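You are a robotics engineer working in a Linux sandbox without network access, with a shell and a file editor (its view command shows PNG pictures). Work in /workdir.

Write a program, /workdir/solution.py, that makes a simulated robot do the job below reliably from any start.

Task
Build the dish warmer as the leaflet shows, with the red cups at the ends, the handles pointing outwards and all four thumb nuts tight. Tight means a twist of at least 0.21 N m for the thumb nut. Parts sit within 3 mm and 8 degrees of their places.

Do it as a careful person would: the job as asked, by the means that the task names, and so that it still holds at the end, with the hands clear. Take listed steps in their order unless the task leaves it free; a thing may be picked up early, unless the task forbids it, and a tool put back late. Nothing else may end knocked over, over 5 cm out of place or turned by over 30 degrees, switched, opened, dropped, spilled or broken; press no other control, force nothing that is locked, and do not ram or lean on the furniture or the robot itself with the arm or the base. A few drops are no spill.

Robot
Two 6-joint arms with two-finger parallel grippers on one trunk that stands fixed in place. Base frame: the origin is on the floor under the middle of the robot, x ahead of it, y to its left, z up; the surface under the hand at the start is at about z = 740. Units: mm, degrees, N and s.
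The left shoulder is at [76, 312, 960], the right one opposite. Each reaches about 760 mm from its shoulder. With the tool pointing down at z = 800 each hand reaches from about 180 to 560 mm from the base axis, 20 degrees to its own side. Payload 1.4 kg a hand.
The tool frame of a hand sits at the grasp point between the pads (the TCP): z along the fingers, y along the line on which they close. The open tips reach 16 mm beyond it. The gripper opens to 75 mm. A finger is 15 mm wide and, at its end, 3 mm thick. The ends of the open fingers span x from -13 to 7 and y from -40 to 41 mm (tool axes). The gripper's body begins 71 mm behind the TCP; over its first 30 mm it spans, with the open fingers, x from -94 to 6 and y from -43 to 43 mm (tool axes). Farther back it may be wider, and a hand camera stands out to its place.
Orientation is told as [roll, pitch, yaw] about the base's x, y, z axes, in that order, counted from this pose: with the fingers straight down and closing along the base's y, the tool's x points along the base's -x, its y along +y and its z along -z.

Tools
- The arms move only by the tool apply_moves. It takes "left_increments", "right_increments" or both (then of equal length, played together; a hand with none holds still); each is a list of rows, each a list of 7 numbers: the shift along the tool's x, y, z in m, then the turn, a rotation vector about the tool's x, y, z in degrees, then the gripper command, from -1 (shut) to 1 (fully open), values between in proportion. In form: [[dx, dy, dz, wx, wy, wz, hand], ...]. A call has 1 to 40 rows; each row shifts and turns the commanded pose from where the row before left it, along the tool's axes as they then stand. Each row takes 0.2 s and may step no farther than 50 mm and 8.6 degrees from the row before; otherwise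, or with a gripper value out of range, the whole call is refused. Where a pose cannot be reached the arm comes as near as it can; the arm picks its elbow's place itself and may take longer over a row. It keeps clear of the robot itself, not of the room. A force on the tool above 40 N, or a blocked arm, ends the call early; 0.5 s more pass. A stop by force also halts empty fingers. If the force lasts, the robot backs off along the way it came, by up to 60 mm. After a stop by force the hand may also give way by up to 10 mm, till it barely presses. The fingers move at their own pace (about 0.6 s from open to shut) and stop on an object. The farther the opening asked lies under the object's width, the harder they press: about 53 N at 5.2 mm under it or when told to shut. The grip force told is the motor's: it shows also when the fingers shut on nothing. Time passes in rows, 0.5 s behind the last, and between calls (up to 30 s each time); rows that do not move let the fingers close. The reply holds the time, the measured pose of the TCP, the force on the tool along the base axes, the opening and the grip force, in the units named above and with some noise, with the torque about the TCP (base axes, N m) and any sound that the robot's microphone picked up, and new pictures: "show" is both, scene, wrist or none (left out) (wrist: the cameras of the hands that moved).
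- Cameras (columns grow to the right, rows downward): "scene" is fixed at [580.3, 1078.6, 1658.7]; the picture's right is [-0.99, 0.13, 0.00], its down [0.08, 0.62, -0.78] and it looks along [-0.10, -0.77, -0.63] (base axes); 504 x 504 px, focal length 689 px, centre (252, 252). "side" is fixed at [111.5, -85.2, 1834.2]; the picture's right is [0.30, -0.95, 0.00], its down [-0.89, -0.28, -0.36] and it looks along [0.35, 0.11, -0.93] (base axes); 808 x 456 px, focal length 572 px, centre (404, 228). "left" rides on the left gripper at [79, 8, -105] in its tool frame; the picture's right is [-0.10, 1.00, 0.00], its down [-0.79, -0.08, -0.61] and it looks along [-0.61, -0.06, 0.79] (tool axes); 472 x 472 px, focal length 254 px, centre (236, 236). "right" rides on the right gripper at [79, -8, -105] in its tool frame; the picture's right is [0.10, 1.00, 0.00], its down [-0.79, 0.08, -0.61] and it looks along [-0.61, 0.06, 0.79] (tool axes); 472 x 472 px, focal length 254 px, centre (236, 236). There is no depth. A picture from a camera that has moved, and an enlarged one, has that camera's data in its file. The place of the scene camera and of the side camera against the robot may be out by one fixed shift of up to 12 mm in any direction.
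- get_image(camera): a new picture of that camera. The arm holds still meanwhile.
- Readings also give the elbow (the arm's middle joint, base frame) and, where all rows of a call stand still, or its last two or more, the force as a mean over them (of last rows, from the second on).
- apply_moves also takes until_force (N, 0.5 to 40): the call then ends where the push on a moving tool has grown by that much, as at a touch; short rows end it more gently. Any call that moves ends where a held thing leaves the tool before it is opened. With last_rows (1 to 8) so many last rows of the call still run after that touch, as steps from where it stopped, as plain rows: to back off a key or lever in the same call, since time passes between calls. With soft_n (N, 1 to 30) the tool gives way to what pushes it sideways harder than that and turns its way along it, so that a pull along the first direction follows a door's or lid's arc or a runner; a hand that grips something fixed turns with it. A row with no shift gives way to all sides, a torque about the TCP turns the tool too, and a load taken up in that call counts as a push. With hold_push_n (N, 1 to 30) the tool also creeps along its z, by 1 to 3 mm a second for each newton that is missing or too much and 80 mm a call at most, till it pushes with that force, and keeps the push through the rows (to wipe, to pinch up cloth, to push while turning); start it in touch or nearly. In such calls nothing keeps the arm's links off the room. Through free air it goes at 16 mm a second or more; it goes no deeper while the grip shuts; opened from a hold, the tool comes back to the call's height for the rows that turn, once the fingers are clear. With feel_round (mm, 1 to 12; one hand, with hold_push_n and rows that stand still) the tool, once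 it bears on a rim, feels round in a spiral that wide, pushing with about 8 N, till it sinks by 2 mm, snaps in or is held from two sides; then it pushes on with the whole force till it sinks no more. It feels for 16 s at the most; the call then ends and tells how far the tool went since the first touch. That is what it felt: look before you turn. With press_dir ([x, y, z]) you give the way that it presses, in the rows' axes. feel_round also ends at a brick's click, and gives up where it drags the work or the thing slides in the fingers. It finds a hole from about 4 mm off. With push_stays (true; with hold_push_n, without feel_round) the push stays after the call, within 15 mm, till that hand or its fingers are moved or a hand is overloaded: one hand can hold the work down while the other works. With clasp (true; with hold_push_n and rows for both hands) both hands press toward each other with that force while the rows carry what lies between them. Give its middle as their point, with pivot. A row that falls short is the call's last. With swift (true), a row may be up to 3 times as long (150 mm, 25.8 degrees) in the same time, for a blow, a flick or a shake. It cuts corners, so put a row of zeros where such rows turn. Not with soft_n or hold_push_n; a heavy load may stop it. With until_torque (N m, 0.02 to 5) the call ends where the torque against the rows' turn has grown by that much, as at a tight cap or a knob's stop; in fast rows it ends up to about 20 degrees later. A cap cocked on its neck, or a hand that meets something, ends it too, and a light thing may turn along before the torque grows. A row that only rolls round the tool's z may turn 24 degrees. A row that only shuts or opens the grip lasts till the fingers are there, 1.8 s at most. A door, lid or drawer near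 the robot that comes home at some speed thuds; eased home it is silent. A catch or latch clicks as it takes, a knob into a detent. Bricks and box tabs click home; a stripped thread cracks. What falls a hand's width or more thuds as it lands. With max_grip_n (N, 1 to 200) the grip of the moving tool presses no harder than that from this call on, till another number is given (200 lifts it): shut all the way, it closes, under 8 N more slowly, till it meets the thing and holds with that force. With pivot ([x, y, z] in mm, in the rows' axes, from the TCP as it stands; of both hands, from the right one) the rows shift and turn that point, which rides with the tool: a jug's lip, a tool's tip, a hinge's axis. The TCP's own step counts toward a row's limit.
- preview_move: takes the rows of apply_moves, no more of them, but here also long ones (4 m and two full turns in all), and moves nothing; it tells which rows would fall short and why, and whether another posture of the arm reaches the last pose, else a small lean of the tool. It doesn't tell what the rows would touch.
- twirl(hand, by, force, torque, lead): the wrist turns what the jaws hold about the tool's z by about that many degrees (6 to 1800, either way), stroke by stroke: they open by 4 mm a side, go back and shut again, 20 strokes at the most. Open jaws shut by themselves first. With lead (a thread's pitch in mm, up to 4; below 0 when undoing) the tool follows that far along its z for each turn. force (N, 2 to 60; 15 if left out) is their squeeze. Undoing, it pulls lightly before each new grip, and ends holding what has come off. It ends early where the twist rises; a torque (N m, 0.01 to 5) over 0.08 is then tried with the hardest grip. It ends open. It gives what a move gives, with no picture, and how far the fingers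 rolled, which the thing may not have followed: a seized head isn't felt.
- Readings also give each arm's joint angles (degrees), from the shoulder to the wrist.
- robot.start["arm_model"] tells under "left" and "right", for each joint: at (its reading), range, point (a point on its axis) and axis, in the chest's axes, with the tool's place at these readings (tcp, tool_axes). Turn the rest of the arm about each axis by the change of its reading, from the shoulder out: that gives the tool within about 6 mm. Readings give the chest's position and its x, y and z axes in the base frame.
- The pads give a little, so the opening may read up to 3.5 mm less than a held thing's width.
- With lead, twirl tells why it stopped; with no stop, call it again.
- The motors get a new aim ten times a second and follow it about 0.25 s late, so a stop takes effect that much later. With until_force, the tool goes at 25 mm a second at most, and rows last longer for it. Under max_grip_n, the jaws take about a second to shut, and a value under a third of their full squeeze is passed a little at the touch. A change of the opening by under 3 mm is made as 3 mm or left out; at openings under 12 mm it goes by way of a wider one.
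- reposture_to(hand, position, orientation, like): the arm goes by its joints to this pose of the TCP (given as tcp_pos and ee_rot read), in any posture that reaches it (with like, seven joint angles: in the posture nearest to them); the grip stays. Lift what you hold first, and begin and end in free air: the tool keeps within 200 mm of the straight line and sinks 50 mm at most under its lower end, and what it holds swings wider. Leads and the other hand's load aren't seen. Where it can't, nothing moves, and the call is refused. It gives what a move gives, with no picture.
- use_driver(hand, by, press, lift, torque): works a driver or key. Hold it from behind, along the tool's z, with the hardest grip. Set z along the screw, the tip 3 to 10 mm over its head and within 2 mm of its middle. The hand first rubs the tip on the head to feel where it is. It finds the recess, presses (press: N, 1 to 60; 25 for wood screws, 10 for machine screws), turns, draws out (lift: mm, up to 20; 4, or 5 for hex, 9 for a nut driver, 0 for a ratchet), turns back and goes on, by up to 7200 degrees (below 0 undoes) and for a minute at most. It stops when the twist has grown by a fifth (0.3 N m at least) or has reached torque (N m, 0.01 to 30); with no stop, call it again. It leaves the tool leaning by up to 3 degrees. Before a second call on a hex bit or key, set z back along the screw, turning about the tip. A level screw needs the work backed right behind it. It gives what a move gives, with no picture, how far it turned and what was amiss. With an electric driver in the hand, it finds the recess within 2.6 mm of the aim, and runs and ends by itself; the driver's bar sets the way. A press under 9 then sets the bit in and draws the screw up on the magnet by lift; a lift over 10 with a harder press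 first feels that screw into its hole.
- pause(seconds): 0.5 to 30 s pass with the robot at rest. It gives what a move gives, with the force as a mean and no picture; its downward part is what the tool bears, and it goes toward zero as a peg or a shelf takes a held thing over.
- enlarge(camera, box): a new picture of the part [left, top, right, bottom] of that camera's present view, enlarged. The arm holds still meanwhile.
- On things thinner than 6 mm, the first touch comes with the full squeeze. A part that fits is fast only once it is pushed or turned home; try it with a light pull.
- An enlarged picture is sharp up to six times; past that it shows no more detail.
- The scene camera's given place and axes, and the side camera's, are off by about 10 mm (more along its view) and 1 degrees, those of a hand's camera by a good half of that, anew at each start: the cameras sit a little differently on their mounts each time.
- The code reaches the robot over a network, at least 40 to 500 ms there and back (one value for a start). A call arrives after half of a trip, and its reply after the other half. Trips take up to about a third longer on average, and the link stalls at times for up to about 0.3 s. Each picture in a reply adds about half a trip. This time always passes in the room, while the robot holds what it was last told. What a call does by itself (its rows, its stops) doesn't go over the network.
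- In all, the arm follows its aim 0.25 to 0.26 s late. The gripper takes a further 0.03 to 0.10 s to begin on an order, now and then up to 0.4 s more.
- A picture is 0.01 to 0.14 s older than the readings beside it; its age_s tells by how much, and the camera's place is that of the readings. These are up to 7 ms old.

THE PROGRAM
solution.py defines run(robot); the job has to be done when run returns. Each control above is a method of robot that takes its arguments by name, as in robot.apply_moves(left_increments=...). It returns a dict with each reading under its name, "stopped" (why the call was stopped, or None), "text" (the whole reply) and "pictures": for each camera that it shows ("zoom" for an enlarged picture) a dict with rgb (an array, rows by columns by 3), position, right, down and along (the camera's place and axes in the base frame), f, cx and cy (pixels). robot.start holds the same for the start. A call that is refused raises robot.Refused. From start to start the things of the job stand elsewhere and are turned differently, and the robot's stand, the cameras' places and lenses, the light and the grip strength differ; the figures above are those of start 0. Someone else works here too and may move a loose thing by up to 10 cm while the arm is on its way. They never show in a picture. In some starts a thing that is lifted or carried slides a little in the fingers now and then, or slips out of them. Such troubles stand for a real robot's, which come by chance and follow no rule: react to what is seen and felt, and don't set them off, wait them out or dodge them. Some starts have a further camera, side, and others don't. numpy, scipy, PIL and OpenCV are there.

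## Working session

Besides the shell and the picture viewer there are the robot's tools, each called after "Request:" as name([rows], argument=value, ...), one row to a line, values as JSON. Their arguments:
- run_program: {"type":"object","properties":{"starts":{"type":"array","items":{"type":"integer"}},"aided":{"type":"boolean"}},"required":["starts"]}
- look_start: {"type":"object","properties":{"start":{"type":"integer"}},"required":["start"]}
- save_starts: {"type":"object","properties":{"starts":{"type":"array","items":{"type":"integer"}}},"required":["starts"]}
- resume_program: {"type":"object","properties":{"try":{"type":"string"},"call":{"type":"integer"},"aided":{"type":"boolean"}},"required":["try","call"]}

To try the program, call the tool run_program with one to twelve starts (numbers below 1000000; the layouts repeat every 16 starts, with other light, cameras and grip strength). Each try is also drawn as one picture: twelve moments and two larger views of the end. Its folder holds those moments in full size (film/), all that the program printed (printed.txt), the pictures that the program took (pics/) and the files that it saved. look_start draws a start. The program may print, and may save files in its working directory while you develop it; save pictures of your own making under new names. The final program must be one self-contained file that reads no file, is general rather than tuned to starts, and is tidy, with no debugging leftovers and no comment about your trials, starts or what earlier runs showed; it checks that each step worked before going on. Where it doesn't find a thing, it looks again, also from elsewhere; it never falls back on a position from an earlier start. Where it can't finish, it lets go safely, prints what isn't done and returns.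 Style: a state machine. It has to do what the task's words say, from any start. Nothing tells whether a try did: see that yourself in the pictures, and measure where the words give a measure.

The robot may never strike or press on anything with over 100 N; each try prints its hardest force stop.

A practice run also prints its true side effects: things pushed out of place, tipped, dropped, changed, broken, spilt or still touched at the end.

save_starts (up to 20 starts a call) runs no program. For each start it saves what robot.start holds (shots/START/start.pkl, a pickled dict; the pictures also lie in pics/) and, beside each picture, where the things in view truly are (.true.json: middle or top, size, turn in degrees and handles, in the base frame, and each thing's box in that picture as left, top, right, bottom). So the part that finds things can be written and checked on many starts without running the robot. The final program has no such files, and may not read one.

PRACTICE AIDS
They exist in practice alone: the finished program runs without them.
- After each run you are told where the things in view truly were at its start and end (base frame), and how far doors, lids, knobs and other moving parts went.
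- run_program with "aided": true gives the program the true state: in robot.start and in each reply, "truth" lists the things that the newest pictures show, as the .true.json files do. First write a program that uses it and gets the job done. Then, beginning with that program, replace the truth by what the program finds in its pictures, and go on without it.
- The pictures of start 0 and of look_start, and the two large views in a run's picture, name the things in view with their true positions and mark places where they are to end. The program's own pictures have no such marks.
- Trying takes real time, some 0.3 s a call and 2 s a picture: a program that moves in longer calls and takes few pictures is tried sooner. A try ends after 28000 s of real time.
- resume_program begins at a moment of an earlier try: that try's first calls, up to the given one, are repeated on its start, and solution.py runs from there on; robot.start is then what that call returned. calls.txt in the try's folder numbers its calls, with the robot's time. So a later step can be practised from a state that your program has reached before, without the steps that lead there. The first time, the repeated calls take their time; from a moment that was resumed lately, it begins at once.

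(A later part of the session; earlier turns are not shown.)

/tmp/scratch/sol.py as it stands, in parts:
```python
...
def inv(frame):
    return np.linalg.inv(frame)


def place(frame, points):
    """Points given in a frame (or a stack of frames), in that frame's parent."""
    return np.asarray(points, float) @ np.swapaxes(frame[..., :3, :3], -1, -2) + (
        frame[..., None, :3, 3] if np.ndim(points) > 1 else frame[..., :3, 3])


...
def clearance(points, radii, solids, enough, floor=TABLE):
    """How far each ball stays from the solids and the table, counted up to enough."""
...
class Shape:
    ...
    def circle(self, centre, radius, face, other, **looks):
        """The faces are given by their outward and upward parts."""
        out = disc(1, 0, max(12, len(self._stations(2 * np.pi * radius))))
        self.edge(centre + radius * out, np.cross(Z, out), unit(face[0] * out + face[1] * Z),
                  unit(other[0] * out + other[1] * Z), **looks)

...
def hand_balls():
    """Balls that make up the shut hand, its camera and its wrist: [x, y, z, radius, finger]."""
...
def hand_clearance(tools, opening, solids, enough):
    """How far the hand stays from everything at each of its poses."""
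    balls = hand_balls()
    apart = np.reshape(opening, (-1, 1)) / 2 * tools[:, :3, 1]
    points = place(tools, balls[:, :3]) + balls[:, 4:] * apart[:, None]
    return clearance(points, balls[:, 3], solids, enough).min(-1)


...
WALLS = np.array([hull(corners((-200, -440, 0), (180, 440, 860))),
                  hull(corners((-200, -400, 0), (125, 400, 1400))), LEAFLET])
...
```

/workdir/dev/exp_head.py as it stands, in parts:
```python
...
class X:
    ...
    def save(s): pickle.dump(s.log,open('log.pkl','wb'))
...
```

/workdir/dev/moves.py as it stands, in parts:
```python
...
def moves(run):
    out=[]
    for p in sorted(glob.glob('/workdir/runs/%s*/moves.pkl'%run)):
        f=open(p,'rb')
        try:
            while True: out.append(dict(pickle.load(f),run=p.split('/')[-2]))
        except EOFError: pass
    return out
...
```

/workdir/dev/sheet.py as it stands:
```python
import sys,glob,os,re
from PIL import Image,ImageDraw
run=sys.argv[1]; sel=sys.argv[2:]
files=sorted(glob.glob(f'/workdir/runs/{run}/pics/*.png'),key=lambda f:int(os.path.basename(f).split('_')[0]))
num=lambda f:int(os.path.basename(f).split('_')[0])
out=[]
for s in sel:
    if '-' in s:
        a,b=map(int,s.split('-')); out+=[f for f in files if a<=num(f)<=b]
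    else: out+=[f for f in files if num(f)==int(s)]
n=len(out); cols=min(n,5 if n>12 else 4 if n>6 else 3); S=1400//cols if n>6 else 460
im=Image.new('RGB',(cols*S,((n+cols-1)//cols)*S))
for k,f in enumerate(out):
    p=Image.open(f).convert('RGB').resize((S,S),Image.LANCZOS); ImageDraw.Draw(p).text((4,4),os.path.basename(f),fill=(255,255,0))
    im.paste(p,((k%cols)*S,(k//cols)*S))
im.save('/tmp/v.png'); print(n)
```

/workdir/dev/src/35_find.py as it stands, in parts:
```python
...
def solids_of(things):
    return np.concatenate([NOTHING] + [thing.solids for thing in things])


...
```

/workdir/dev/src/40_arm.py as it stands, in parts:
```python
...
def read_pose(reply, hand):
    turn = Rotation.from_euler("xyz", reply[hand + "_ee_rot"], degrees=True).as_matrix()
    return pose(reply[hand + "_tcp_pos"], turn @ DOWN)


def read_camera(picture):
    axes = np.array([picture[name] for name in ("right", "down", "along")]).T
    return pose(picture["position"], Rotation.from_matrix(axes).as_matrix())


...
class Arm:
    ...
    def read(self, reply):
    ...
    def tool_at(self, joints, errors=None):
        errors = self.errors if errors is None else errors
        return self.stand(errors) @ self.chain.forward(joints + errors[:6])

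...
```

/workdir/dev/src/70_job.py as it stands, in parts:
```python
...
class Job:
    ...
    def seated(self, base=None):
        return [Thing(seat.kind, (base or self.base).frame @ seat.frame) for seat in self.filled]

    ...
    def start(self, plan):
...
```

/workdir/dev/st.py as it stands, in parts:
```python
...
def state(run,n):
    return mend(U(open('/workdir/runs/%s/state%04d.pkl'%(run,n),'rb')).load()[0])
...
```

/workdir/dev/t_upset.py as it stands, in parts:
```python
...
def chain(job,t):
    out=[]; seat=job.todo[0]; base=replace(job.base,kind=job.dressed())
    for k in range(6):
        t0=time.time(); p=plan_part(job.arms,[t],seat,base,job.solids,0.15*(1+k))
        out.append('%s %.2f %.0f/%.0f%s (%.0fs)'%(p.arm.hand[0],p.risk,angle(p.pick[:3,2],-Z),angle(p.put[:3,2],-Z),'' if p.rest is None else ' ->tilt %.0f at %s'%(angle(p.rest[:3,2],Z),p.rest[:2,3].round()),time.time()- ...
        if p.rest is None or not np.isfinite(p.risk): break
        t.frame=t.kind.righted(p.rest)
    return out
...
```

```bash
cd /workdir; cat dev/src/27_hand.py dev/src/50_move.py; sed -n 1,292p dev/src/40_arm.py
```

```text
# A finger at some places along the tool's z: how far it reaches to -x, and how thick it is.
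FINGER = np.array([(-71.0, -94.0, 15.0), (-47.0, -64.0, 23.0), (-11.6, -30.0, 7.5), (16.0, -6.0, 2.7)])
FINGER_BACK = 6.3


def hand_screens(opening):
    """The solids of a hand that block the sight of its own camera, in the tool's frame."""
    pieces = [corners((-100, -55, -200), (8, 55, -64))]
    for s, k in itertools.product((-1, 1), range(3)):
        pieces.append([(x, s * (opening / 2 + y), z + 0.8) for z, far, thick in FINGER[k:k + 2]
                       for x, y in ((FINGER_BACK + 0.8, -0.8), (FINGER_BACK + 0.8, thick + 0.8),
                                    (far - 0.8, -0.8), (far - 0.8, 3))])
    return np.array([hull(piece) for piece in pieces])


@lru_cache(maxsize=None)
def hand_balls():
    """Balls that make up the shut hand, its camera and its wrist: [x, y, z, radius, finger]."""
    balls = [(79, 0, -105, 20, 0), (40, 0, -122, 16, 0), (-44, 0, -125, 48, 0), (-44, 0, -170, 66, 0)]
    balls += [(x, y, -85, 14, 0) for x in np.linspace(-83, -5, 5) for y in np.linspace(-34, 34, 4)]
    balls += [(-83, y, -60, 13, 0) for y in (-25, 0, 25)]
    for z in (14.6, 11, 7, 2, -4, -11, -19, -28, -38, -49, -61):
        far, thick = (np.interp(z, FINGER[:, 0], FINGER[:, k]) for k in (1, 2))
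        radius = thick / 2
        count = int((FINGER_BACK - far) / max(5, 1.5 * radius)) + 1
        balls += [(x, s * radius, z, radius, s) for s in (-1, 1)
                  for x in np.linspace(far + radius, FINGER_BACK - radius, count)]
    return np.array(balls)


def hand_clearance(tools, opening, solids, enough):
    """How far the hand stays from everything at each of its poses."""
    balls = hand_balls()
    apart = np.reshape(opening, (-1, 1)) / 2 * tools[:, :3, 1]
    points = place(tools, balls[:, :3]) + balls[:, 4:] * apart[:, None]
    return clearance(points, balls[:, 3], solids, enough).min(-1)


# ---------------------------------------------------------------- free paths and viewpoints

SKY = 75.0    # no loose part stands higher than this over the table

# What the arms keep clear of: the robot's own stand and shoulders, and the leaflet.
WALLS = np.array([hull(corners((-200, -440, 0), (180, 440, 860))),
                  hull(corners((-200, -400, 0), (125, 400, 1400))), LEAFLET])


def free_path(arm, goal, solids):
    """Postures from here to the goal, raised in the middle as far as it takes."""
    share = np.linspace(0, 1, 31)
    floor = hull(corners((-500, -1000, 0), (1200, 1000, TABLE + SKY - 25)))
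    solids = np.concatenate([solids, floor[None]])
    best = None
    for lift in (0, 4, 9, 15, 22, 30, 40):
        bump = lift * np.sin(np.pi * share) ** 0.6
        path = arm.joints + np.outer(share, goal - arm.joints) + np.outer(bump, [0, -1, 0.4, 0, 0, 0])
        tools = arm.tool_at(path)
        room = hand_clearance(tools, max(arm.opening, arm.jaws), solids, 30)
        if arm.load:
            skin = place(tools @ inv(arm.tool), arm.load.skin)
            room = np.minimum(room, clearance(skin, 0, solids, 30).min(-1))
        wanted = np.minimum(30, np.minimum(room[0] + 150 * share, room[-1] + 150 * (1 - share)))
        spare = (room - wanted).min()
        if best is None or spare > best[0]:
            best = spare, path
        if spare > -2:
            break
    return arm.paced(best[1])


def viewpoints(arm, target, distances, elevations, lowest):
    """Many postures from which the hand's camera has the target in the free part of its view."""
    count = 6000
    azimuth, rise = RANDOM.uniform(0, 360, count), RANDOM.uniform(*elevations, count)
    camera = spin(azimuth) @ spin(-90 - rise, X) @ spin(RANDOM.uniform(-180, 180, count))
    camera = shifted(camera, target)
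    camera = camera @ pose(np.outer(-RANDOM.uniform(*distances, count), Z)) @ spin(-22, X)
    tools = camera @ inv(arm.mount)
    joints = arm.joints_for(tools)
    tcp = tools[:, :3, 3]
    good = (arm.room(joints) > 5) & (tools[:, 2, 2] < -0.6) & (tcp[:, 2] > TABLE + lowest)
    good &= tcp[:, 1] * arm.side > -120
    return joints[good][hand_clearance(tools[good], 0, WALLS, 20) > 15]


def varied(postures, count, known):
    """Some of the postures that differ most from one another and from the known ones."""
    chosen = list(known)
    for _ in range(min(count, len(postures))):
        apart = np.linalg.norm((postures[:, None] - chosen) * [1, 1, 1, 1, 1, 0.5], axis=2).min(1)
        chosen.append(postures[apart.argmax()])
    return sorted(chosen[len(known):], key=lambda joints: joints[5])


# ---------------------------------------------------------------- the arms

STIFFNESS = np.array([1.4, 1.4, 1.4, 0.7, 0.2, 0.2])    # of the joints, in N m a degree
STRETCHED = 26.0    # the elbow's least angle; with a straighter arm the force readings go wild


class Setback(Exception):
    """A step has not gone as it was meant to."""


class Stopped(Setback):
    """The robot has ended a move early."""


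class Chain:
    """An arm's kinematics as its motors read them: yaw, three pitches, wrist yaw and roll."""

    def __init__(self, model, chest):
        real = [0, 1, 3, 4, 5, 6]
        self.zero, self.limits = np.array(model["at"])[real], np.array(model["range"])[real]
        self.axes = unit(np.array(model["axis"])[real])
        self.points = np.array(model["point"])[real] + chest
        axes = Rotation.from_matrix(np.array(model["tool_axes"]).T).as_matrix()
        self.tool = pose(np.add(model["tcp"], chest), axes)
        if self.axes[5] @ axes[:, 2] < 0:    # in both arms, the roll counts the way that a nut tightens
            self.axes[5], self.zero[5], self.limits[5] = -self.axes[5], -self.zero[5], -self.limits[5, ::-1]
        self.wrist = self.points[4] + self.axes[4] * (self.axes[4] @ (self.points[5] - self.points[4]))

    def forward(self, joints):
        out = np.eye(4)
        for k, (axis, point) in enumerate(zip(self.axes, self.points)):
            turn = rot(np.multiply.outer(joints[..., k] - self.zero[k], axis))
            out = out @ pose(point - turn @ point, turn)
        return out @ self.tool

    def inverse(self, tool, stretched=-np.inf):
        """Joint angles with the elbow up; it stays at the stretched angle where the pose is too far."""
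        def about(axis, a, b):
            flat = np.sum(a * b, -1) - np.sum(a * axis, -1) * np.sum(b * axis, -1)
            return np.degrees(np.arctan2(np.sum(np.cross(a, b) * axis, -1), flat))

        def turned(axis, degrees):
            return rot(np.multiply.outer(degrees, axis))

        def flat(v):
            return v - np.multiply.outer(v @ pitch, pitch)

        yaw, pitch, _, _, swivel, roll = self.axes
        foot, shoulder, elbow, cuff = self.points[:4]
        moved = tool @ inv(self.tool)
        wrist = place(moved, self.wrist) - foot
        q1 = about(yaw, self.wrist - foot, wrist)
        back = turned(yaw, -q1)
        rotation, wrist = back @ moved[..., :3, :3], (back @ wrist[..., None])[..., 0] + foot
        side = np.cross(swivel, roll) @ pitch
        q5 = np.degrees(np.arcsin(np.clip(rotation @ roll @ pitch, -1, 1))
                        - np.arcsin(roll @ pitch)) * np.sign(side)
        total = about(pitch, turned(swivel, q5) @ roll, rotation @ roll)
        rest = turned(swivel, -q5) @ turned(pitch, -total) @ rotation
        q6 = about(roll, swivel, rest @ swivel)
        reach = flat(wrist - turned(pitch, total) @ (self.wrist - cuff) - shoulder)
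        upper, lower = flat(elbow - shoulder), flat(cuff - elbow)
        cosine = (np.sum(reach ** 2, -1) - upper @ upper - lower @ lower) / (
            2 * np.linalg.norm(upper) * np.linalg.norm(lower))
        bend = about(pitch, upper, lower)
        q3 = np.sign(bend) * np.degrees(np.arccos(np.clip(cosine, -1, 1))) - bend
        q3 = np.maximum(q3, stretched - self.zero[2])
        q2 = about(pitch, upper + turned(pitch, q3) @ lower, reach)
        return wrap(np.stack([q1, q2, q3, total - q2 - q3, q5, q6], -1) + self.zero)


def read_pose(reply, hand):
    turn = Rotation.from_euler("xyz", reply[hand + "_ee_rot"], degrees=True).as_matrix()
    return pose(reply[hand + "_tcp_pos"], turn @ DOWN)


def read_camera(picture):
    axes = np.array([picture[name] for name in ("right", "down", "along")]).T
    return pose(picture["position"], Rotation.from_matrix(axes).as_matrix())


def lead(joints, way):
    """How far the command has to lead each joint before it follows this way against its friction."""
    stretch = np.sin(joints[..., 1:2] * RAD) * np.eye(6)[1]
    return ([0, -0.05, -0.2, -0.03, 0, 0] - 0.4 * stretch
            + way * ([0.24, 0.88, 0.9, 0.74, 0.87, 0.8] + 0.92 * stretch))


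class Arm:
    """One arm: where it is read to be, where it is told to be, and where it truly is."""

    def __init__(self, hand, start):
        self.hand, self.side = hand, 1 if hand == "left" else -1
        self.chain = Chain(start["arm_model"][hand], np.array(start["chest position"]))
        self.picture = start["pictures"][hand]
        self.given_mount = inv(read_pose(start, hand)) @ read_camera(self.picture)
        self.errors = np.zeros(18)    # joint offsets, then steps of the arm's stand and camera
        self.load, self.burden = None, 0.0    # the thing in the hand, and the weight borne
        self.mishaps = []                     # poses of the tool at which something has failed
        self.ducks = False                    # whether it comes in low, to reach under something
        self.read(start)
        self.command, self.jaws = self.joints, self.opening

    def read(self, reply):
        joints = self.chain.inverse(read_pose(reply, self.hand))
        if self.load:
            self.load.move(self.tool_at(joints) @ inv(self.tool))
        self.joints = joints
        self.posture = list(reply[self.hand + "_joint angles"])
        self.opening = reply[self.hand + "_grip_width"]
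        self.twist = reply[self.hand + "_wrist_torque"][2]

    def stand(self, errors):
        foot = pose(self.chain.points[0])
        return nudged(foot, errors[6:12]) @ inv(foot)

    def tool_at(self, joints, errors=None):
        errors = self.errors if errors is None else errors
        return self.stand(errors) @ self.chain.forward(joints + errors[:6])

    def camera_at(self, joints, errors):
        return self.tool_at(joints, errors) @ nudged(self.given_mount, errors[12:])

    @property
    def tool(self):
        return self.tool_at(self.joints)

    @property
    def mount(self):
        return nudged(self.given_mount, self.errors[12:])

    def joints_for(self, tool):
        joints = self.chain.inverse(inv(self.stand(self.errors)) @ tool, STRETCHED + self.errors[2])
        return joints - self.errors[:6]

    def room(self, joints):
        """Degrees left to a joint's limit, or to a stretched or folded elbow; negative if none."""
        low, high = self.chain.limits.T + [[3, 3, 0, 3, 12, 3], [-3, -3, -36, -3, -12, -3]]
        low[2] = STRETCHED + 0.3
        return np.minimum((joints - low) / [1, 1, 3, 1, 1, 1], high - joints).min(-1)

    def sag(self, joints):
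        """How far the burden bends the joints at each of these postures."""
        rise = self.chain.forward(joints[..., None, :] + 0.01 * np.eye(6))[..., 2, 3]
        lever = (rise - self.chain.forward(joints)[..., None, 2, 3]) / (0.01 * RAD) / 1000
        return self.burden * lever / STIFFNESS

    def paced(self, path):
        """Postures along a finely given path, as far apart as one row may take them."""
        tools = self.chain.forward(path)
        steps = gap(tools[:-1], tools[1:])
        rows = np.maximum(np.linalg.norm(steps[:, :3], axis=1) / (28 if self.load else 42),
                          np.linalg.norm(steps[:, 3:], axis=1) / 7.5)
        reached = np.r_[0, rows.cumsum()]
        share = np.linspace(0, reached[-1], int(reached[-1]) + 2)[1:]
        return np.column_stack([np.interp(share, reached, joint) for joint in path.T])

    def commands(self, path):
        """The joint commands that take the arm along a path in spite of its friction."""
        path = np.vstack([self.joints, path])
        steps = np.diff(path, axis=0)
        ways = np.sign(steps) * (abs(steps) > 0.02) * (np.ptp(path, axis=0) > 0.08)
        for k in range(1, len(ways)):
            ways[k] = np.where(ways[k] == 0, ways[k - 1], ways[k])
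        self.way = ways[-1]  #dev
        return path + self.sag(path) + lead(path, np.vstack([ways[0], ways]))

    def rows(self, track):
        """Joint commands as the rows of a move."""
        tools = self.chain.forward(track)
        steps = inv(tools[:-1]) @ tools[1:]
        grip = np.full(len(steps), np.clip(self.jaws / 37.5 - 1, -1, 1))
        return np.c_[steps[:, :3, 3] / 1000, rotvec(steps[:, :3, :3]), grip]


class Rig:
    """Sends the arms' moves to the robot and takes the pictures of the hand cameras."""

    def __init__(self, robot):
        self.robot = robot
        self.arms = {hand: Arm(hand, robot.start) for hand in HANDS}

    def call(self, name, **arguments):
        reply = getattr(self.robot, name)(**arguments)
        called(self, name, arguments, reply)  #dev
        for arm in self.arms.values():
            if arm.hand + "_tcp_pos" in reply:
                arm.read(reply)
            if reply["stopped"]:
                arm.command = arm.joints
        for arm in self.arms.values():
            if arm.load and arm.opening < 4:
                raise Setback(f"the {arm.load.kind.name} has slipped out of the hand")
        return reply

    def anchor(self, arm):
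        """Makes the robot's own command known again; the hand has to be in free air."""
        tool = arm.chain.forward(arm.joints)
        turn = Rotation.from_matrix(tool[:3, :3] @ DOWN).as_euler("xyz", degrees=True)
        joints = arm.joints
        with suppress(self.robot.Refused):
            self.call("reposture_to", hand=arm.hand, position=tool[:3, 3].tolist(),
                      orientation=turn.tolist(), like=arm.posture)
            arm.command = joints

    def play(self, commands, rest=0, **options):
        """Runs the arms' joint commands together."""
        length = max(len(c) for c in commands.values())
        tracks = {arm: np.vstack([arm.command, c, np.tile(c[-1], (length - len(c) + rest, 1))])
                  for arm, c in commands.items()}
        turn = 25.5 if options.get("swift") else 8.5
        while True:
            rows = {arm: arm.rows(track) for arm, track in tracks.items()}
            long = np.flatnonzero(np.any([
                (np.linalg.norm(r[:, :3], axis=1) > 0.049) | (np.linalg.norm(r[:, 3:6], axis=1) > turn)
                for r in rows.values()], 0))
            if not len(long):
                break
            tracks = {arm: np.insert(t, long + 1, (t[long] + t[long + 1]) / 2, 0)
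                      for arm, t in tracks.items()}
        for first in range(0, len(next(iter(rows.values()))), 40):
            reply = self.call("apply_moves", **options, **{
                arm.hand + "_increments": r[first:first + 40].tolist() for arm, r in rows.items()})
            if reply["stopped"] or "out of reach" in reply["text"]:
                for arm in tracks:
                    arm.command = arm.joints
                raise Stopped(reply["stopped"] or "an arm has fallen short of its way")
        for arm, track in tracks.items():
            arm.command = track[-1]

    def follow(self, paths, free=True, **options):
        """Takes the arms along paths of joint angles; free says that they touch nothing."""
        before = {arm: arm.joints for arm in paths}  #dev
        paths = {arm: path.clip(*(arm.chain.limits + [2, -2]).T) for arm, path in paths.items()}
        self.play({arm: arm.commands(path) for arm, path in paths.items()}, 2, **options)
        for arm in paths:
            log('   ', arm.hand, len(paths[arm]), 'free' if free else 'touch', 'miss', gap(arm.tool_at(paths[arm][-1]), arm.tool), 'lead', arm.command - arm.joints, 'F', self.last[arm.hand + '_contact_force'], 'w', arm.opening)  #dev
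            record(arm, before[arm], paths[arm], free)  #dev
            if free and not close(arm.tool, arm.tool_at(paths[arm][-1]), 18, 4):
                raise Setback("an arm has not got where it was sent")

    def glide(self, goals, pace=14.0, free=True):
        """Takes the tools in step along straight lines, each through its list of poses."""
        paths, tools = {arm: [] for arm in goals}, {arm: arm.tool for arm in goals}
        for stage in zip(*goals.values()):
            steps = np.array([gap(tools[arm], goal) for arm, goal in zip(goals, stage)])
            count = int(max(np.linalg.norm(steps[:, :3], axis=1).max() / pace,
                            np.linalg.norm(steps[:, 3:], axis=1).max() / 5)) + 1
            for arm, step, goal in zip(goals, steps, stage):
                line = nudged(tools[arm], np.outer(np.arange(1, count + 1) / count, step))
                paths[arm] += list(arm.joints_for(line))
                tools[arm] = goal
        self.follow({arm: np.array(path) for arm, path in paths.items()}, free)

    def home_in(self, goals):
        """Takes the tools to poses close by, making up for what they fall short; says if they got there."""
        more = dict.fromkeys(goals, ORIGIN)    # for the arms that are not there yet
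        for allowed in (2.2, 2.7, 3.5, 4, 4.5, 5, 5, 5):
            self.glide({arm: [shifted(goals[arm], more[arm])] for arm in more}, 6, free=False)
            misses = {arm: gap(arm.tool, goals[arm])[:3] for arm in more}
            more = {arm: np.clip(more[arm] + 0.4 * miss, -6, 6) for arm, miss in misses.items()
                    if np.linalg.norm(miss @ arm.tool[:3, :3] * [1, 0.6, 1]) > allowed}
            if not more:
                return True
        return False

    def jaws(self, openings, relax=False, squeeze=200):
        """Opens or shuts the hands; relax takes off whatever the arms press with."""
        if relax:
            self.play({arm: arm.joints[None] + lead(arm.joints, 0) for arm in openings})
        for arm, opening in openings.items():
            arm.jaws = opening
        self.play({arm: arm.command[None] for arm in openings}, 1, max_grip_n=squeeze)

    def look(self, arm, points=None, margin=0.0, box=None):
        """A view of the hand's camera, enlarged round the points or to a box if given."""
        camera = arm.tool @ arm.mount
        if points is not None:
            view = View(arm.picture, camera)
            pixels = view.project(points)
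            depth = np.linalg.norm(points - view.eye, axis=1).min()
            half = np.clip(np.ptp(pixels, axis=0).max() / 2 + margin * view.f / depth, 75, 236)
            middle = np.clip((pixels.min(0) + pixels.max(0)) / 2, half, view.size - half)
            box = np.r_[middle - half, middle + half]
        if box is None:
            picture = self.call("get_image", camera=arm.hand)["pictures"][arm.hand]
        else:
            box = [int(round(edge)) for edge in box]
            picture = self.call("enlarge", camera=arm.hand, box=box)["pictures"]["zoom"]
        return View(picture, camera, hand_screens(arm.opening) @ inv(arm.tool))
```

```bash
cd /workdir; cat dev/devlog.py | head -80; python3 - <<'EOF'
import pickle,numpy as np
m=pickle.load(open('/workdir/runs/047_start154/moves.pkl','rb'))
print(type(m),len(m)); print(m[0])
EOF
grep -n -A14 "^\[62[6-8]\]\|call 62[6-8]" runs/047_start154/text.txt | head -80
```

```text
# ---- dev only: logging, pictures, checkpoints
import pickle, time, sys, os, types
np.set_printoptions(precision=2, suppress=True, linewidth=250)
LOG = open('log.txt', 'w', buffering=1); SHOTS = open('shots.pkl', 'wb'); TEXT = open('text.txt', 'w', buffering=1); DEV = dict(calls=0, shots=0, time=0)
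def log(*a): print(*['%.2f' % x if isinstance(x, float) else x for x in a], file=LOG)
def keep(view, **k):
    return dict(rgb=cv2.imencode('.png', view.rgb)[1], f=view.f, cx=view.centre[0] + .5, cy=view.centre[1] + .5, camera=view.camera, screens=view.screens, **k)
def shot(view, kind=None, frame=None, screens=NOTHING, tag=''):
    pickle.dump(keep(view, kind=kind and kind.name, frame=frame, more=screens.astype(np.float32), tag=tag, call=DEV['calls']), SHOTS); SHOTS.flush(); DEV['shots'] += 1
    return '#%d' % (DEV['shots'] - 1)
def called(rig, name, arguments, reply):
    DEV['calls'] += 1; DEV['time'] = reply.get('time', DEV['time'])
    if 'left_tcp_pos' in reply: rig.last = {k: v for k, v in reply.items() if k not in ('pictures', 'truth')}
    rest = [l for l in reply['text'].split('\n') if not l.startswith(('left_', 'right_', 'chest', 'time'))]
    if name not in ('enlarge', 'get_image'): TEXT.write('%d %s %s\n' % (DEV['calls'], name, rest))
    if name == 'twirl' or reply.get('stopped'): log('    !!', name, reply.get('stopped'), '|', ' '.join(l for l in reply['text'].split('\n') if not l.startswith(('left_', 'right_', 'chest', 'time')))[:400])
    for k in reply:
        if 'sound' in k or 'heard' in k: log('    !! sound', k, reply[k])
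ALLKINDS = lambda: [BASE] + PARTS + BOARDS
class P(pickle.Pickler):
    def persistent_id(self, o):
        if isinstance(o, Kind): return 'K%d' % (ALLKINDS().index(o) if o.name != 'base' else 0)
        if isinstance(o, type) and globals().get(o.__name__) is o and o.__module__ == __name__: return 'C' + o.__name__
        if o is DEV.get('robot'): return 'R'
        if o is DEV['robot'].Refused: return 'X'
        if isinstance(o, State): return 'S' + o.name
    def reducer_override(self, o):
        if not isinstance(o, type) and type(o).__module__ == __name__ and hasattr(o, '__dict__') and not callable(o):
            return object.__new__, (type(o),), {k: v for k, v in o.__dict__.items() if k not in ('views',)}
        return NotImplemented
class U(pickle.Unpickler):
    def persistent_load(self, p):
        return ALLKINDS()[int(p[1:])] if p[0] == 'K' else globals()[p[1:]] if p[0] == 'C' else State[p[1:]] if p[0] == 'S' else DEV['robot'].Refused if p == 'X' else DEV['robot']
def checkpoint(job, state):
    DEV['robot'] = job.rig.robot
    log('==', state.name, 'call', DEV['calls'], 't', DEV['time'], 'cpu', time.process_time())
    if state.name in ('CHOOSE', 'FIT', 'TIGHTEN', 'SURVEY'):
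        with open('state%04d.pkl' % DEV['calls'], 'wb') as f: P(f).dump((job, state, DEV['calls']))
def resumed(robot):
    DEV['robot'] = robot
    if robot.start.get('time', 0) > 0.5:
        job, state, DEV['calls'] = U(open(open('/workdir/dev/resume.txt').read().strip(), 'rb')).load()
        mend(job)
        for a in job.arms: a.posture = list(robot.start[a.hand + '_joint angles']) if a.hand + '_joint angles' in robot.start else getattr(a, 'posture', None)
        return job, state
    return Job(robot), State.CALIBRATE
MOVES = open('moves.pkl', 'wb')
def record(arm, before, path, free):
    pickle.dump(dict(hand=arm.hand, before=before, path=path, free=free, way=arm.way, command=arm.command, joints=arm.joints, sag=arm.sag(arm.joints), call=DEV['calls']), MOVES); MOVES.flush()
def mend(job):
    for a in job.arms: a.__dict__.setdefault('mishaps', []); a.__dict__.setdefault('ducks', False)
    for k in ('lost', 'origin'): job.__dict__.setdefault(k, None)
    job.__dict__.setdefault('onward', State.CHOOSE); job.__dict__.setdefault('relays', 0)
    for a in job.arms:
        c = a.chain
        if c.axes[5] @ c.tool[:3, 2] < 0:
            c.axes[5] *= -1; c.zero[5] *= -1
            for n in ('joints', 'command', 'errors'): v = getattr(a, n).copy(); v[5] *= -1; setattr(a, n, v)
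    job.troubles = Setback, DEV['robot'].Refused
    fresh = seats(); job.todo = fresh[len(fresh) - len(job.todo):]; job.filled = fresh[:len(job.filled)]
    return job
<class 'dict'> 9Traceback (most recent call last):
  File "<stdin>", line 3, in <module>
KeyError: 0
```

```bash
cd /workdir; cat > /tmp/t.py <<'EOF'
exec(open('/workdir/dev/st.py').read())
import pickle
f=open('/workdir/runs/047_start154/moves.pkl','rb'); ms=[]
while True:
    try: ms.append(pickle.load(f))
    except EOFError: break
job=state('047_start154',609); arm=job.arms[1]
print(arm.chain.limits)
for m in ms:
    if 622<=m['call']<=633:
        print(m['call'],m['hand'],'goal',m['path'][-1],'got',m['joints'],'tool',arm.tool_at(m['joints'])[:3,3], 'z',arm.tool_at(m['joints'])[:3,2], 'x',arm.tool_at(m['joints'])[:3,0])
        t=arm.tool_at(m['joints']); print('    wrist',place(t@inv(arm.chain.tool),arm.chain.wrist), 'cam',(t@arm.mount)[:3,3], 'clear',hand_clearance(t[None],42,WALLS,200))
EOF
python3 /tmp/t.py; grep -E "^62[5-9]" runs/047_start154/text.txt | cut -c1-500; python3 dev/sheet.py 047_start154 0-0 2>&1 | tail -1; ls runs/047_start154/pics | sed -n 30,50p; ls runs/047_start154/film
```

```text
[[-148.  173.]
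 [ -88.  118.]
 [   2.  175.]
 [ -88.   88.]
 [   2.  178.]
 [-118.  118.]]
624 right goal [-40.83  44.77  99.06  62.1   63.06  43.53] got [-40.76  44.59  98.69  61.92  62.96  43.6 ] tool [ 334.05 -405.05  816.24] z [ 0.    0.61 -0.8 ] x [-0.03  0.8   0.6 ]
    wrist [ 335.25 -540.66  922.01] cam [ 325.48 -408.29  948.43] clear [59.26]
626 right goal [ 10.3   20.42 127.36  43.24 141.09 108.25] got [  9.84  18.98 127.11  44.57 138.56 105.89] tool [ 327.08 -354.67  826.21] z [-0.01 -0.77 -0.64] x [-0.03  0.64 -0.77]
    wrist [ 330.24 -255.56  966.74] cam [ 319.13 -222.75  835.91] clear [70.93]
632 right goal [  8.33  10.98 118.75  57.97 129.83  99.33] got [  8.99  11.86 119.45  57.63 130.44 100.89] tool [ 328.99 -336.    874.92] z [-0.03 -0.67 -0.75] x [-0.09  0.74 -0.66]
    wrist [ 338.58 -257.96 1027.88] cam [ 319.65 -207.04  903.94] clear [104.49]
625 reposture_to []
626 apply_moves ["right joints allow a turn about the tool's z of: [0.0, -240.0]"]
628 apply_moves ["right joints allow a turn about the tool's z of: [20.0, -230.0]", 'stops so far: 1, the hardest at 41 N', 'stopped in row 8 (right hand): the force on the tool passed its limit at 41 N (the readings are from after the stop); the commanded pose is now the measured one']
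629 reposture_to ['stops so far: 1, the hardest at 41 N']
ZeroDivisionError: integer division or modulo by zero
582_zoom.png
584_zoom.json
584_zoom.png
589_zoom.json
589_zoom.png
592_zoom.json
592_zoom.png
597_zoom.json
597_zoom.png
603_zoom.json
603_zoom.png
609_zoom.json
609_zoom.png
616_zoom.json
616_zoom.png
622_zoom.json
622_zoom.png
628_zoom.json
628_zoom.png
634_zoom.json
634_zoom.png
00_964s.png
01_1016s.png
02_1129s.png
03_1189s.png
04_1254s.png
05_1321s.png
06_1464s.png
07_1542s.png
08_1625s.png
09_1715s.png
10_1904s.png
11_1942s.png
```

```bash
cd /workdir; head -50 dev/t_body4.py; python3 - <<'EOF'
from PIL import Image
a=Image.open('/workdir/runs/047_start154/film/11_1942s.png'); b=Image.open('/workdir/runs/047_start154/film/04_1254s.png'); c=Image.open('/workdir/runs/047_start154/pics/628_zoom.png')
print(a.size,c.size)
W=Image.new('RGB',(1500,1000))
W.paste(a.resize((1000,1000),Image.LANCZOS),(0,0)); W.paste(c.resize((500,500)),(1000,0)); W.paste(b.resize((500,500)),(1000,500)); W.save('/tmp/v.png')
EOF
```

```text
exec(open('/workdir/dev/t_body.py').read().split('B=hand_balls')[0])
Q=np.array(good+[b[0] for b in bad]); y=np.r_[np.zeros(len(good)),np.ones(len(bad))]
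T=ch.forward(Q)
for x0,z0,x1 in ((180,860,125),(190,870,135),(200,875,140)):
    W=np.array([hull(corners((-200,-440,0),(x0,440,z0))),hull(corners((-200,-400,0),(x1,400,1400)))])
    c=hand_clearance(T,40,W,50)
    print(x0,'good excluded',(c[y==0]<0).mean(),'bad left',np.sort(c[y==1])[-10:])
(640, 400) (472, 472)
```

View /tmp/v.png

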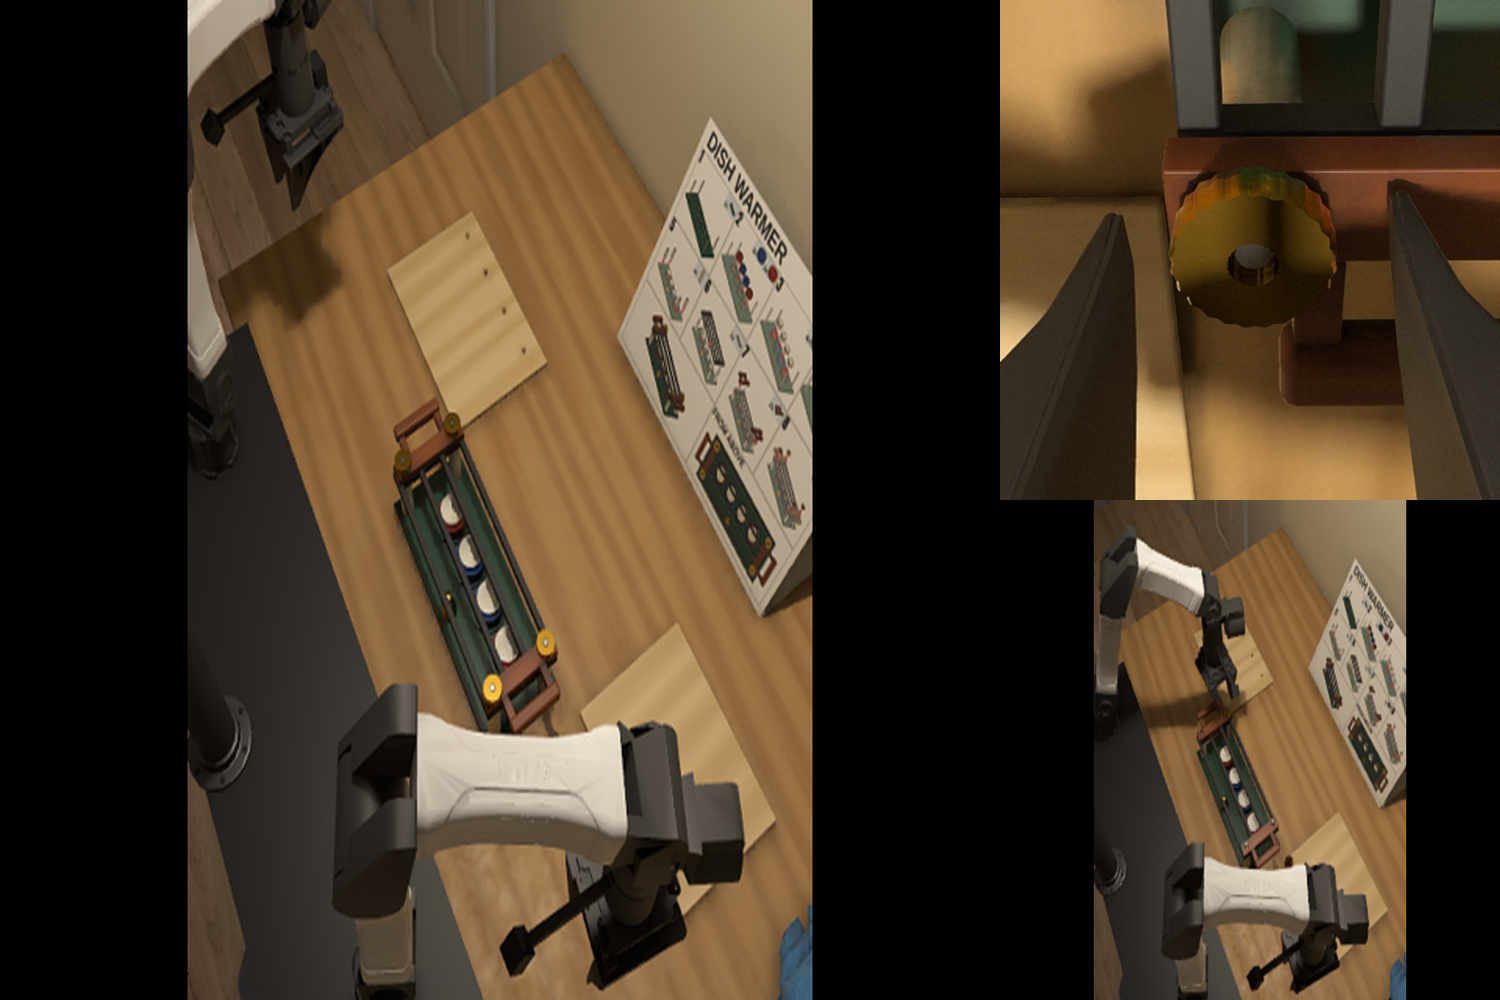

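```bash
cd /workdir; ls shots | head -40 | tr '\n' ' '; cat > /tmp/t.py <<'EOF'
exec(open('/workdir/dev/st.py').read())
import pickle
tiles=[]
for s in (0,1,2,3):
    st=pickle.load(open('/workdir/shots/%d/start.pkl'%s,'rb'))
    for cam,hand in (('scene','left'),('side','left'),('side','right')):
        if cam not in st['pictures']: continue
        p=st['pictures'][cam]; C=read_camera(p); T=read_pose(st,hand)
        def proj(P):
            q=place(inv(C),P); return q[...,:2]/q[...,2:]*p['f']+[p['cx'],p['cy']], q[...,2]
        c,d=proj(place(T,np.array([[10.,0,-80]]))); c=c[0]; h=int(130*p['f']/d[0]); 
        im=cv2.copyMakeBorder(p['rgb'],300,300,300,300,0); x0,y0=int(c[0])-h,int(c[1])-h
        if not(0<c[0]<p['rgb'].shape[1] and 0<c[1]<p['rgb'].shape[0]): continue
        crop=im[y0+300:y0+300+2*h,x0+300:x0+300+2*h]; k=500/(2*h)
        crop=cv2.resize((255*(crop/255.)**.55).astype(np.uint8),(500,500),interpolation=cv2.INTER_CUBIC)
        B=hand_balls(); P=place(T,B[:,:3]+B[:,4:]*37.5*Y); px,d=proj(P)
        for i,(q,dd,r) in enumerate(zip(px,d,B[:,3])):
            if i<4 or B[i,2]>10 or B[i,2]==-85 and abs(B[i,1])>30: cv2.circle(crop,tuple(((q-[x0,y0])*k).astype(int)),int(r*p['f']/dd*k),(0,255,0),1)
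        tiles.append(crop)
tiles=tiles[:6]
while len(tiles)<6: tiles.append(np.zeros((500,500,3),np.uint8))
cv2.imwrite('/tmp/v.png',np.vstack([np.hstack(tiles[:3]),np.hstack(tiles[3:6])])[...,::-1])
EOF
python3 /tmp/t.py
```

```text
0 1 10 11 12 13 14 15 2 3 4 5 6 7 8 9 
```

View /tmp/v.png

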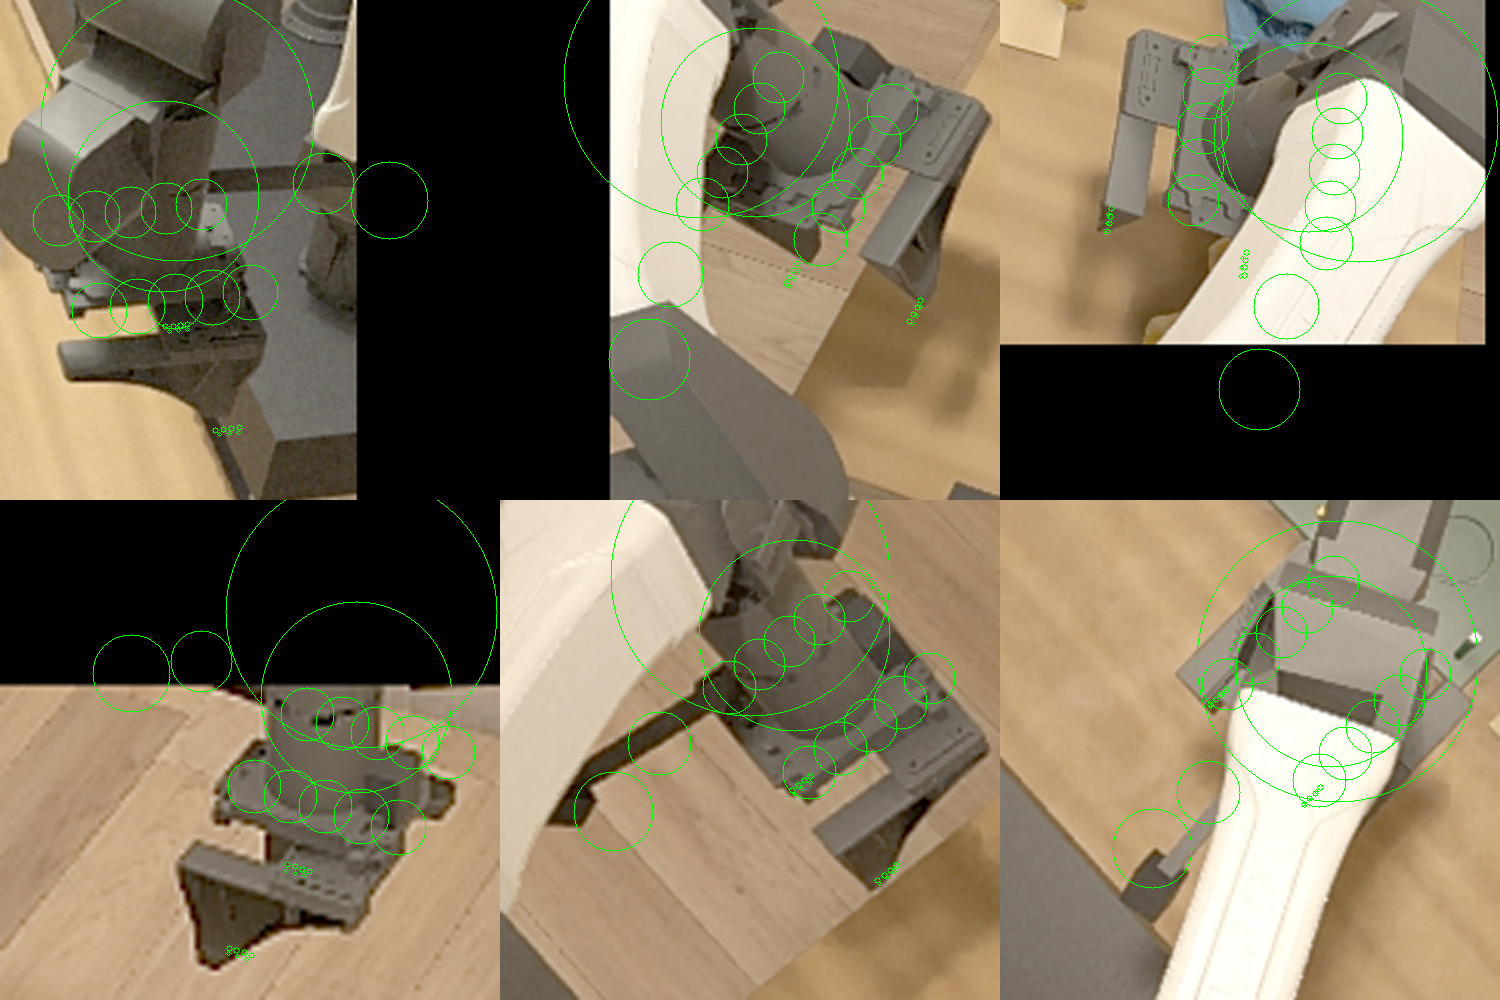

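```bash
cd /workdir; cat > /tmp/t.py <<'EOF'
exec(open('/workdir/dev/st.py').read())
import pickle
f=open('/workdir/runs/047_start154/moves.pkl','rb'); ms=[]
while True:
    try: ms.append(pickle.load(f))
    except EOFError: break
job=state('047_start154',609); arm=job.arms[1]
sol=solids_of([job.base,*job.seated()])
m=[m for m in ms if m['call']==626][0]
for name,j in (('goal',m['path'][-1]),('got',m['joints'])):
    t=arm.tool_at(j)
    print(name,'hand',hand_clearance(t[None],42,sol,100))
    for p in ((79,0,-105),(79,-8,-105),(88,-9,-117),(93,-9,-122),(98,-9,-128)):
        print('   ',p,place(t,np.array(p,float)),clearance(place(t,np.array([p],float)),0,sol,100))
print(job.base.frame[:3,3])
EOF
python3 /tmp/t.py
```

```text
goal hand [9.27]
    (79, 0, -105) [ 330.32 -227.07  824.36] [29.27]
    (79, -8, -105) [ 322.32 -227.11  824.36] [29.42]
    (88, -9, -117) [ 321.23 -212.12  824.53] [14.45]
    (93, -9, -122) [ 321.19 -205.11  823.61] [7.44]
    (98, -9, -128) [ 321.15 -197.31  823.29] [-0.36]
got hand [5.74]
    (79, 0, -105) [ 325.33 -223.47  833.25] [25.74]
    (79, -8, -105) [ 317.34 -223.59  833.52] [25.97]
    (88, -9, -117) [ 316.14 -208.63  834.37] [11.03]
    (93, -9, -122) [ 316.01 -201.59  833.76] [3.99]
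    (98, -9, -128) [ 315.9  -193.78  833.79] [-3.61]
[350.92  -1.07 740.  ]
```

```bash
cd /workdir; cat dev/dry.py; ls -d runs/04[0-4]*; 
```

```text
"""dry run of the planners from the state after the survey: dry.py RUN:CALL ..."""
exec(open('/workdir/dev/st.py').read())
def dry(job,verbose=True):
    out=[]; worst=0
    DEV['dry']=True
    class Took(Exception): pass
    def take(*a): raise Took
    job.take=take; job.park=lambda a:None; job.lost=None
    globals()['log']=lambda *a: out.append('grid %.2f'%a[1]) if a[0]=='  grid risk' else out.append('HAUL %s x%d %.2f (%.0f,%.0f,%.0f) h%.0f'%(a[1],a[2],a[3],a[4][0],a[4][1],a[5],a[7])) if a[0]=='  haul' else None
    try:
        for _ in range(60):
            st=job.choose()
            if st is State.DONE: return True,out
            seat=job.todo[0]
            if st is State.SHIFT: st=job.shift()
            if st is State.LIFT_GRID:
                try: job.lift_grid()
                except Took:
                    g=next(t for t in job.loose if t.kind is GRID); g.frame=job.base.frame@seat.frame
            if st is State.PICK:
                p=job.plan; t=p.thing
                if p.risk>0.25 or p.rest is not None: out.append('%s %s %.2f %.0f/%.0f%s'%(t.kind.name,p.arm.hand[0],p.risk,angle(p.pick[:3,2],-Z),angle(p.put[:3,2],-Z),'' if p.rest is None else ' relay'))
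                if p.rest is None: t.frame=job.base.frame@seat.frame
                else: t.frame=t.kind.righted(p.rest); job.relays+=1
                t.merit=.8
            if st is State.TIGHTEN:
                nut=next(t for t in job.loose if t.kind is NUT and seat.holds(t,job.base)); arm=job.arms[0 if nut.frame[1,3]>0 else 1]
                n=len(arc_over(arm,nut.frame[:3,3]))
                if n<200: out.append('arc %d'%n)
                job.next_seat(nut)
    except Setback as e: out.append('SETBACK %s %s'%(e,job.lost and (job.lost.frame[:3,3].round(),job.lost.frame[:3,2].round(1))))
    return False,out
if __name__=='__main__':
    for a in sys.argv[1:]:
        a=os.path.basename(a.rstrip('/')); run,_,n=a.partition(':')
        if not n:
            L=open('/workdir/runs/%s/log.txt'%run).read(); n=L.split('== CHOOSE call ')[1].split()[0]
        t0=time.time(); ok,out=dry(state(run,int(n)))
        print(run,'L%d'%(int(run.split('start')[1])%16),'OK' if ok else 'FAIL','%.0fs'%(time.time()-t0),'; '.join(out),flush=True)
runs/040_start109
runs/040_start110
runs/040_start111
runs/040_start112
runs/040_start117
runs/040_start119
runs/040_start120
runs/040_start121
runs/040_start122
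runs/040_start124
runs/041_start119
runs/041_start129
runs/041_start130
runs/041_start131
runs/041_start132
runs/041_start133
runs/041_start134
runs/041_start136
runs/041_start139
runs/041_start140
runs/041_start143
runs/041_start144
runs/042_start139
runs/043_start145
runs/043_start146
runs/043_start147
runs/043_start149
runs/043_start150
runs/043_start151
runs/043_start153
runs/043_start154
runs/043_start155
runs/043_start157
runs/043_start158
runs/043_start159
runs/044_start139
runs/044_start155
```

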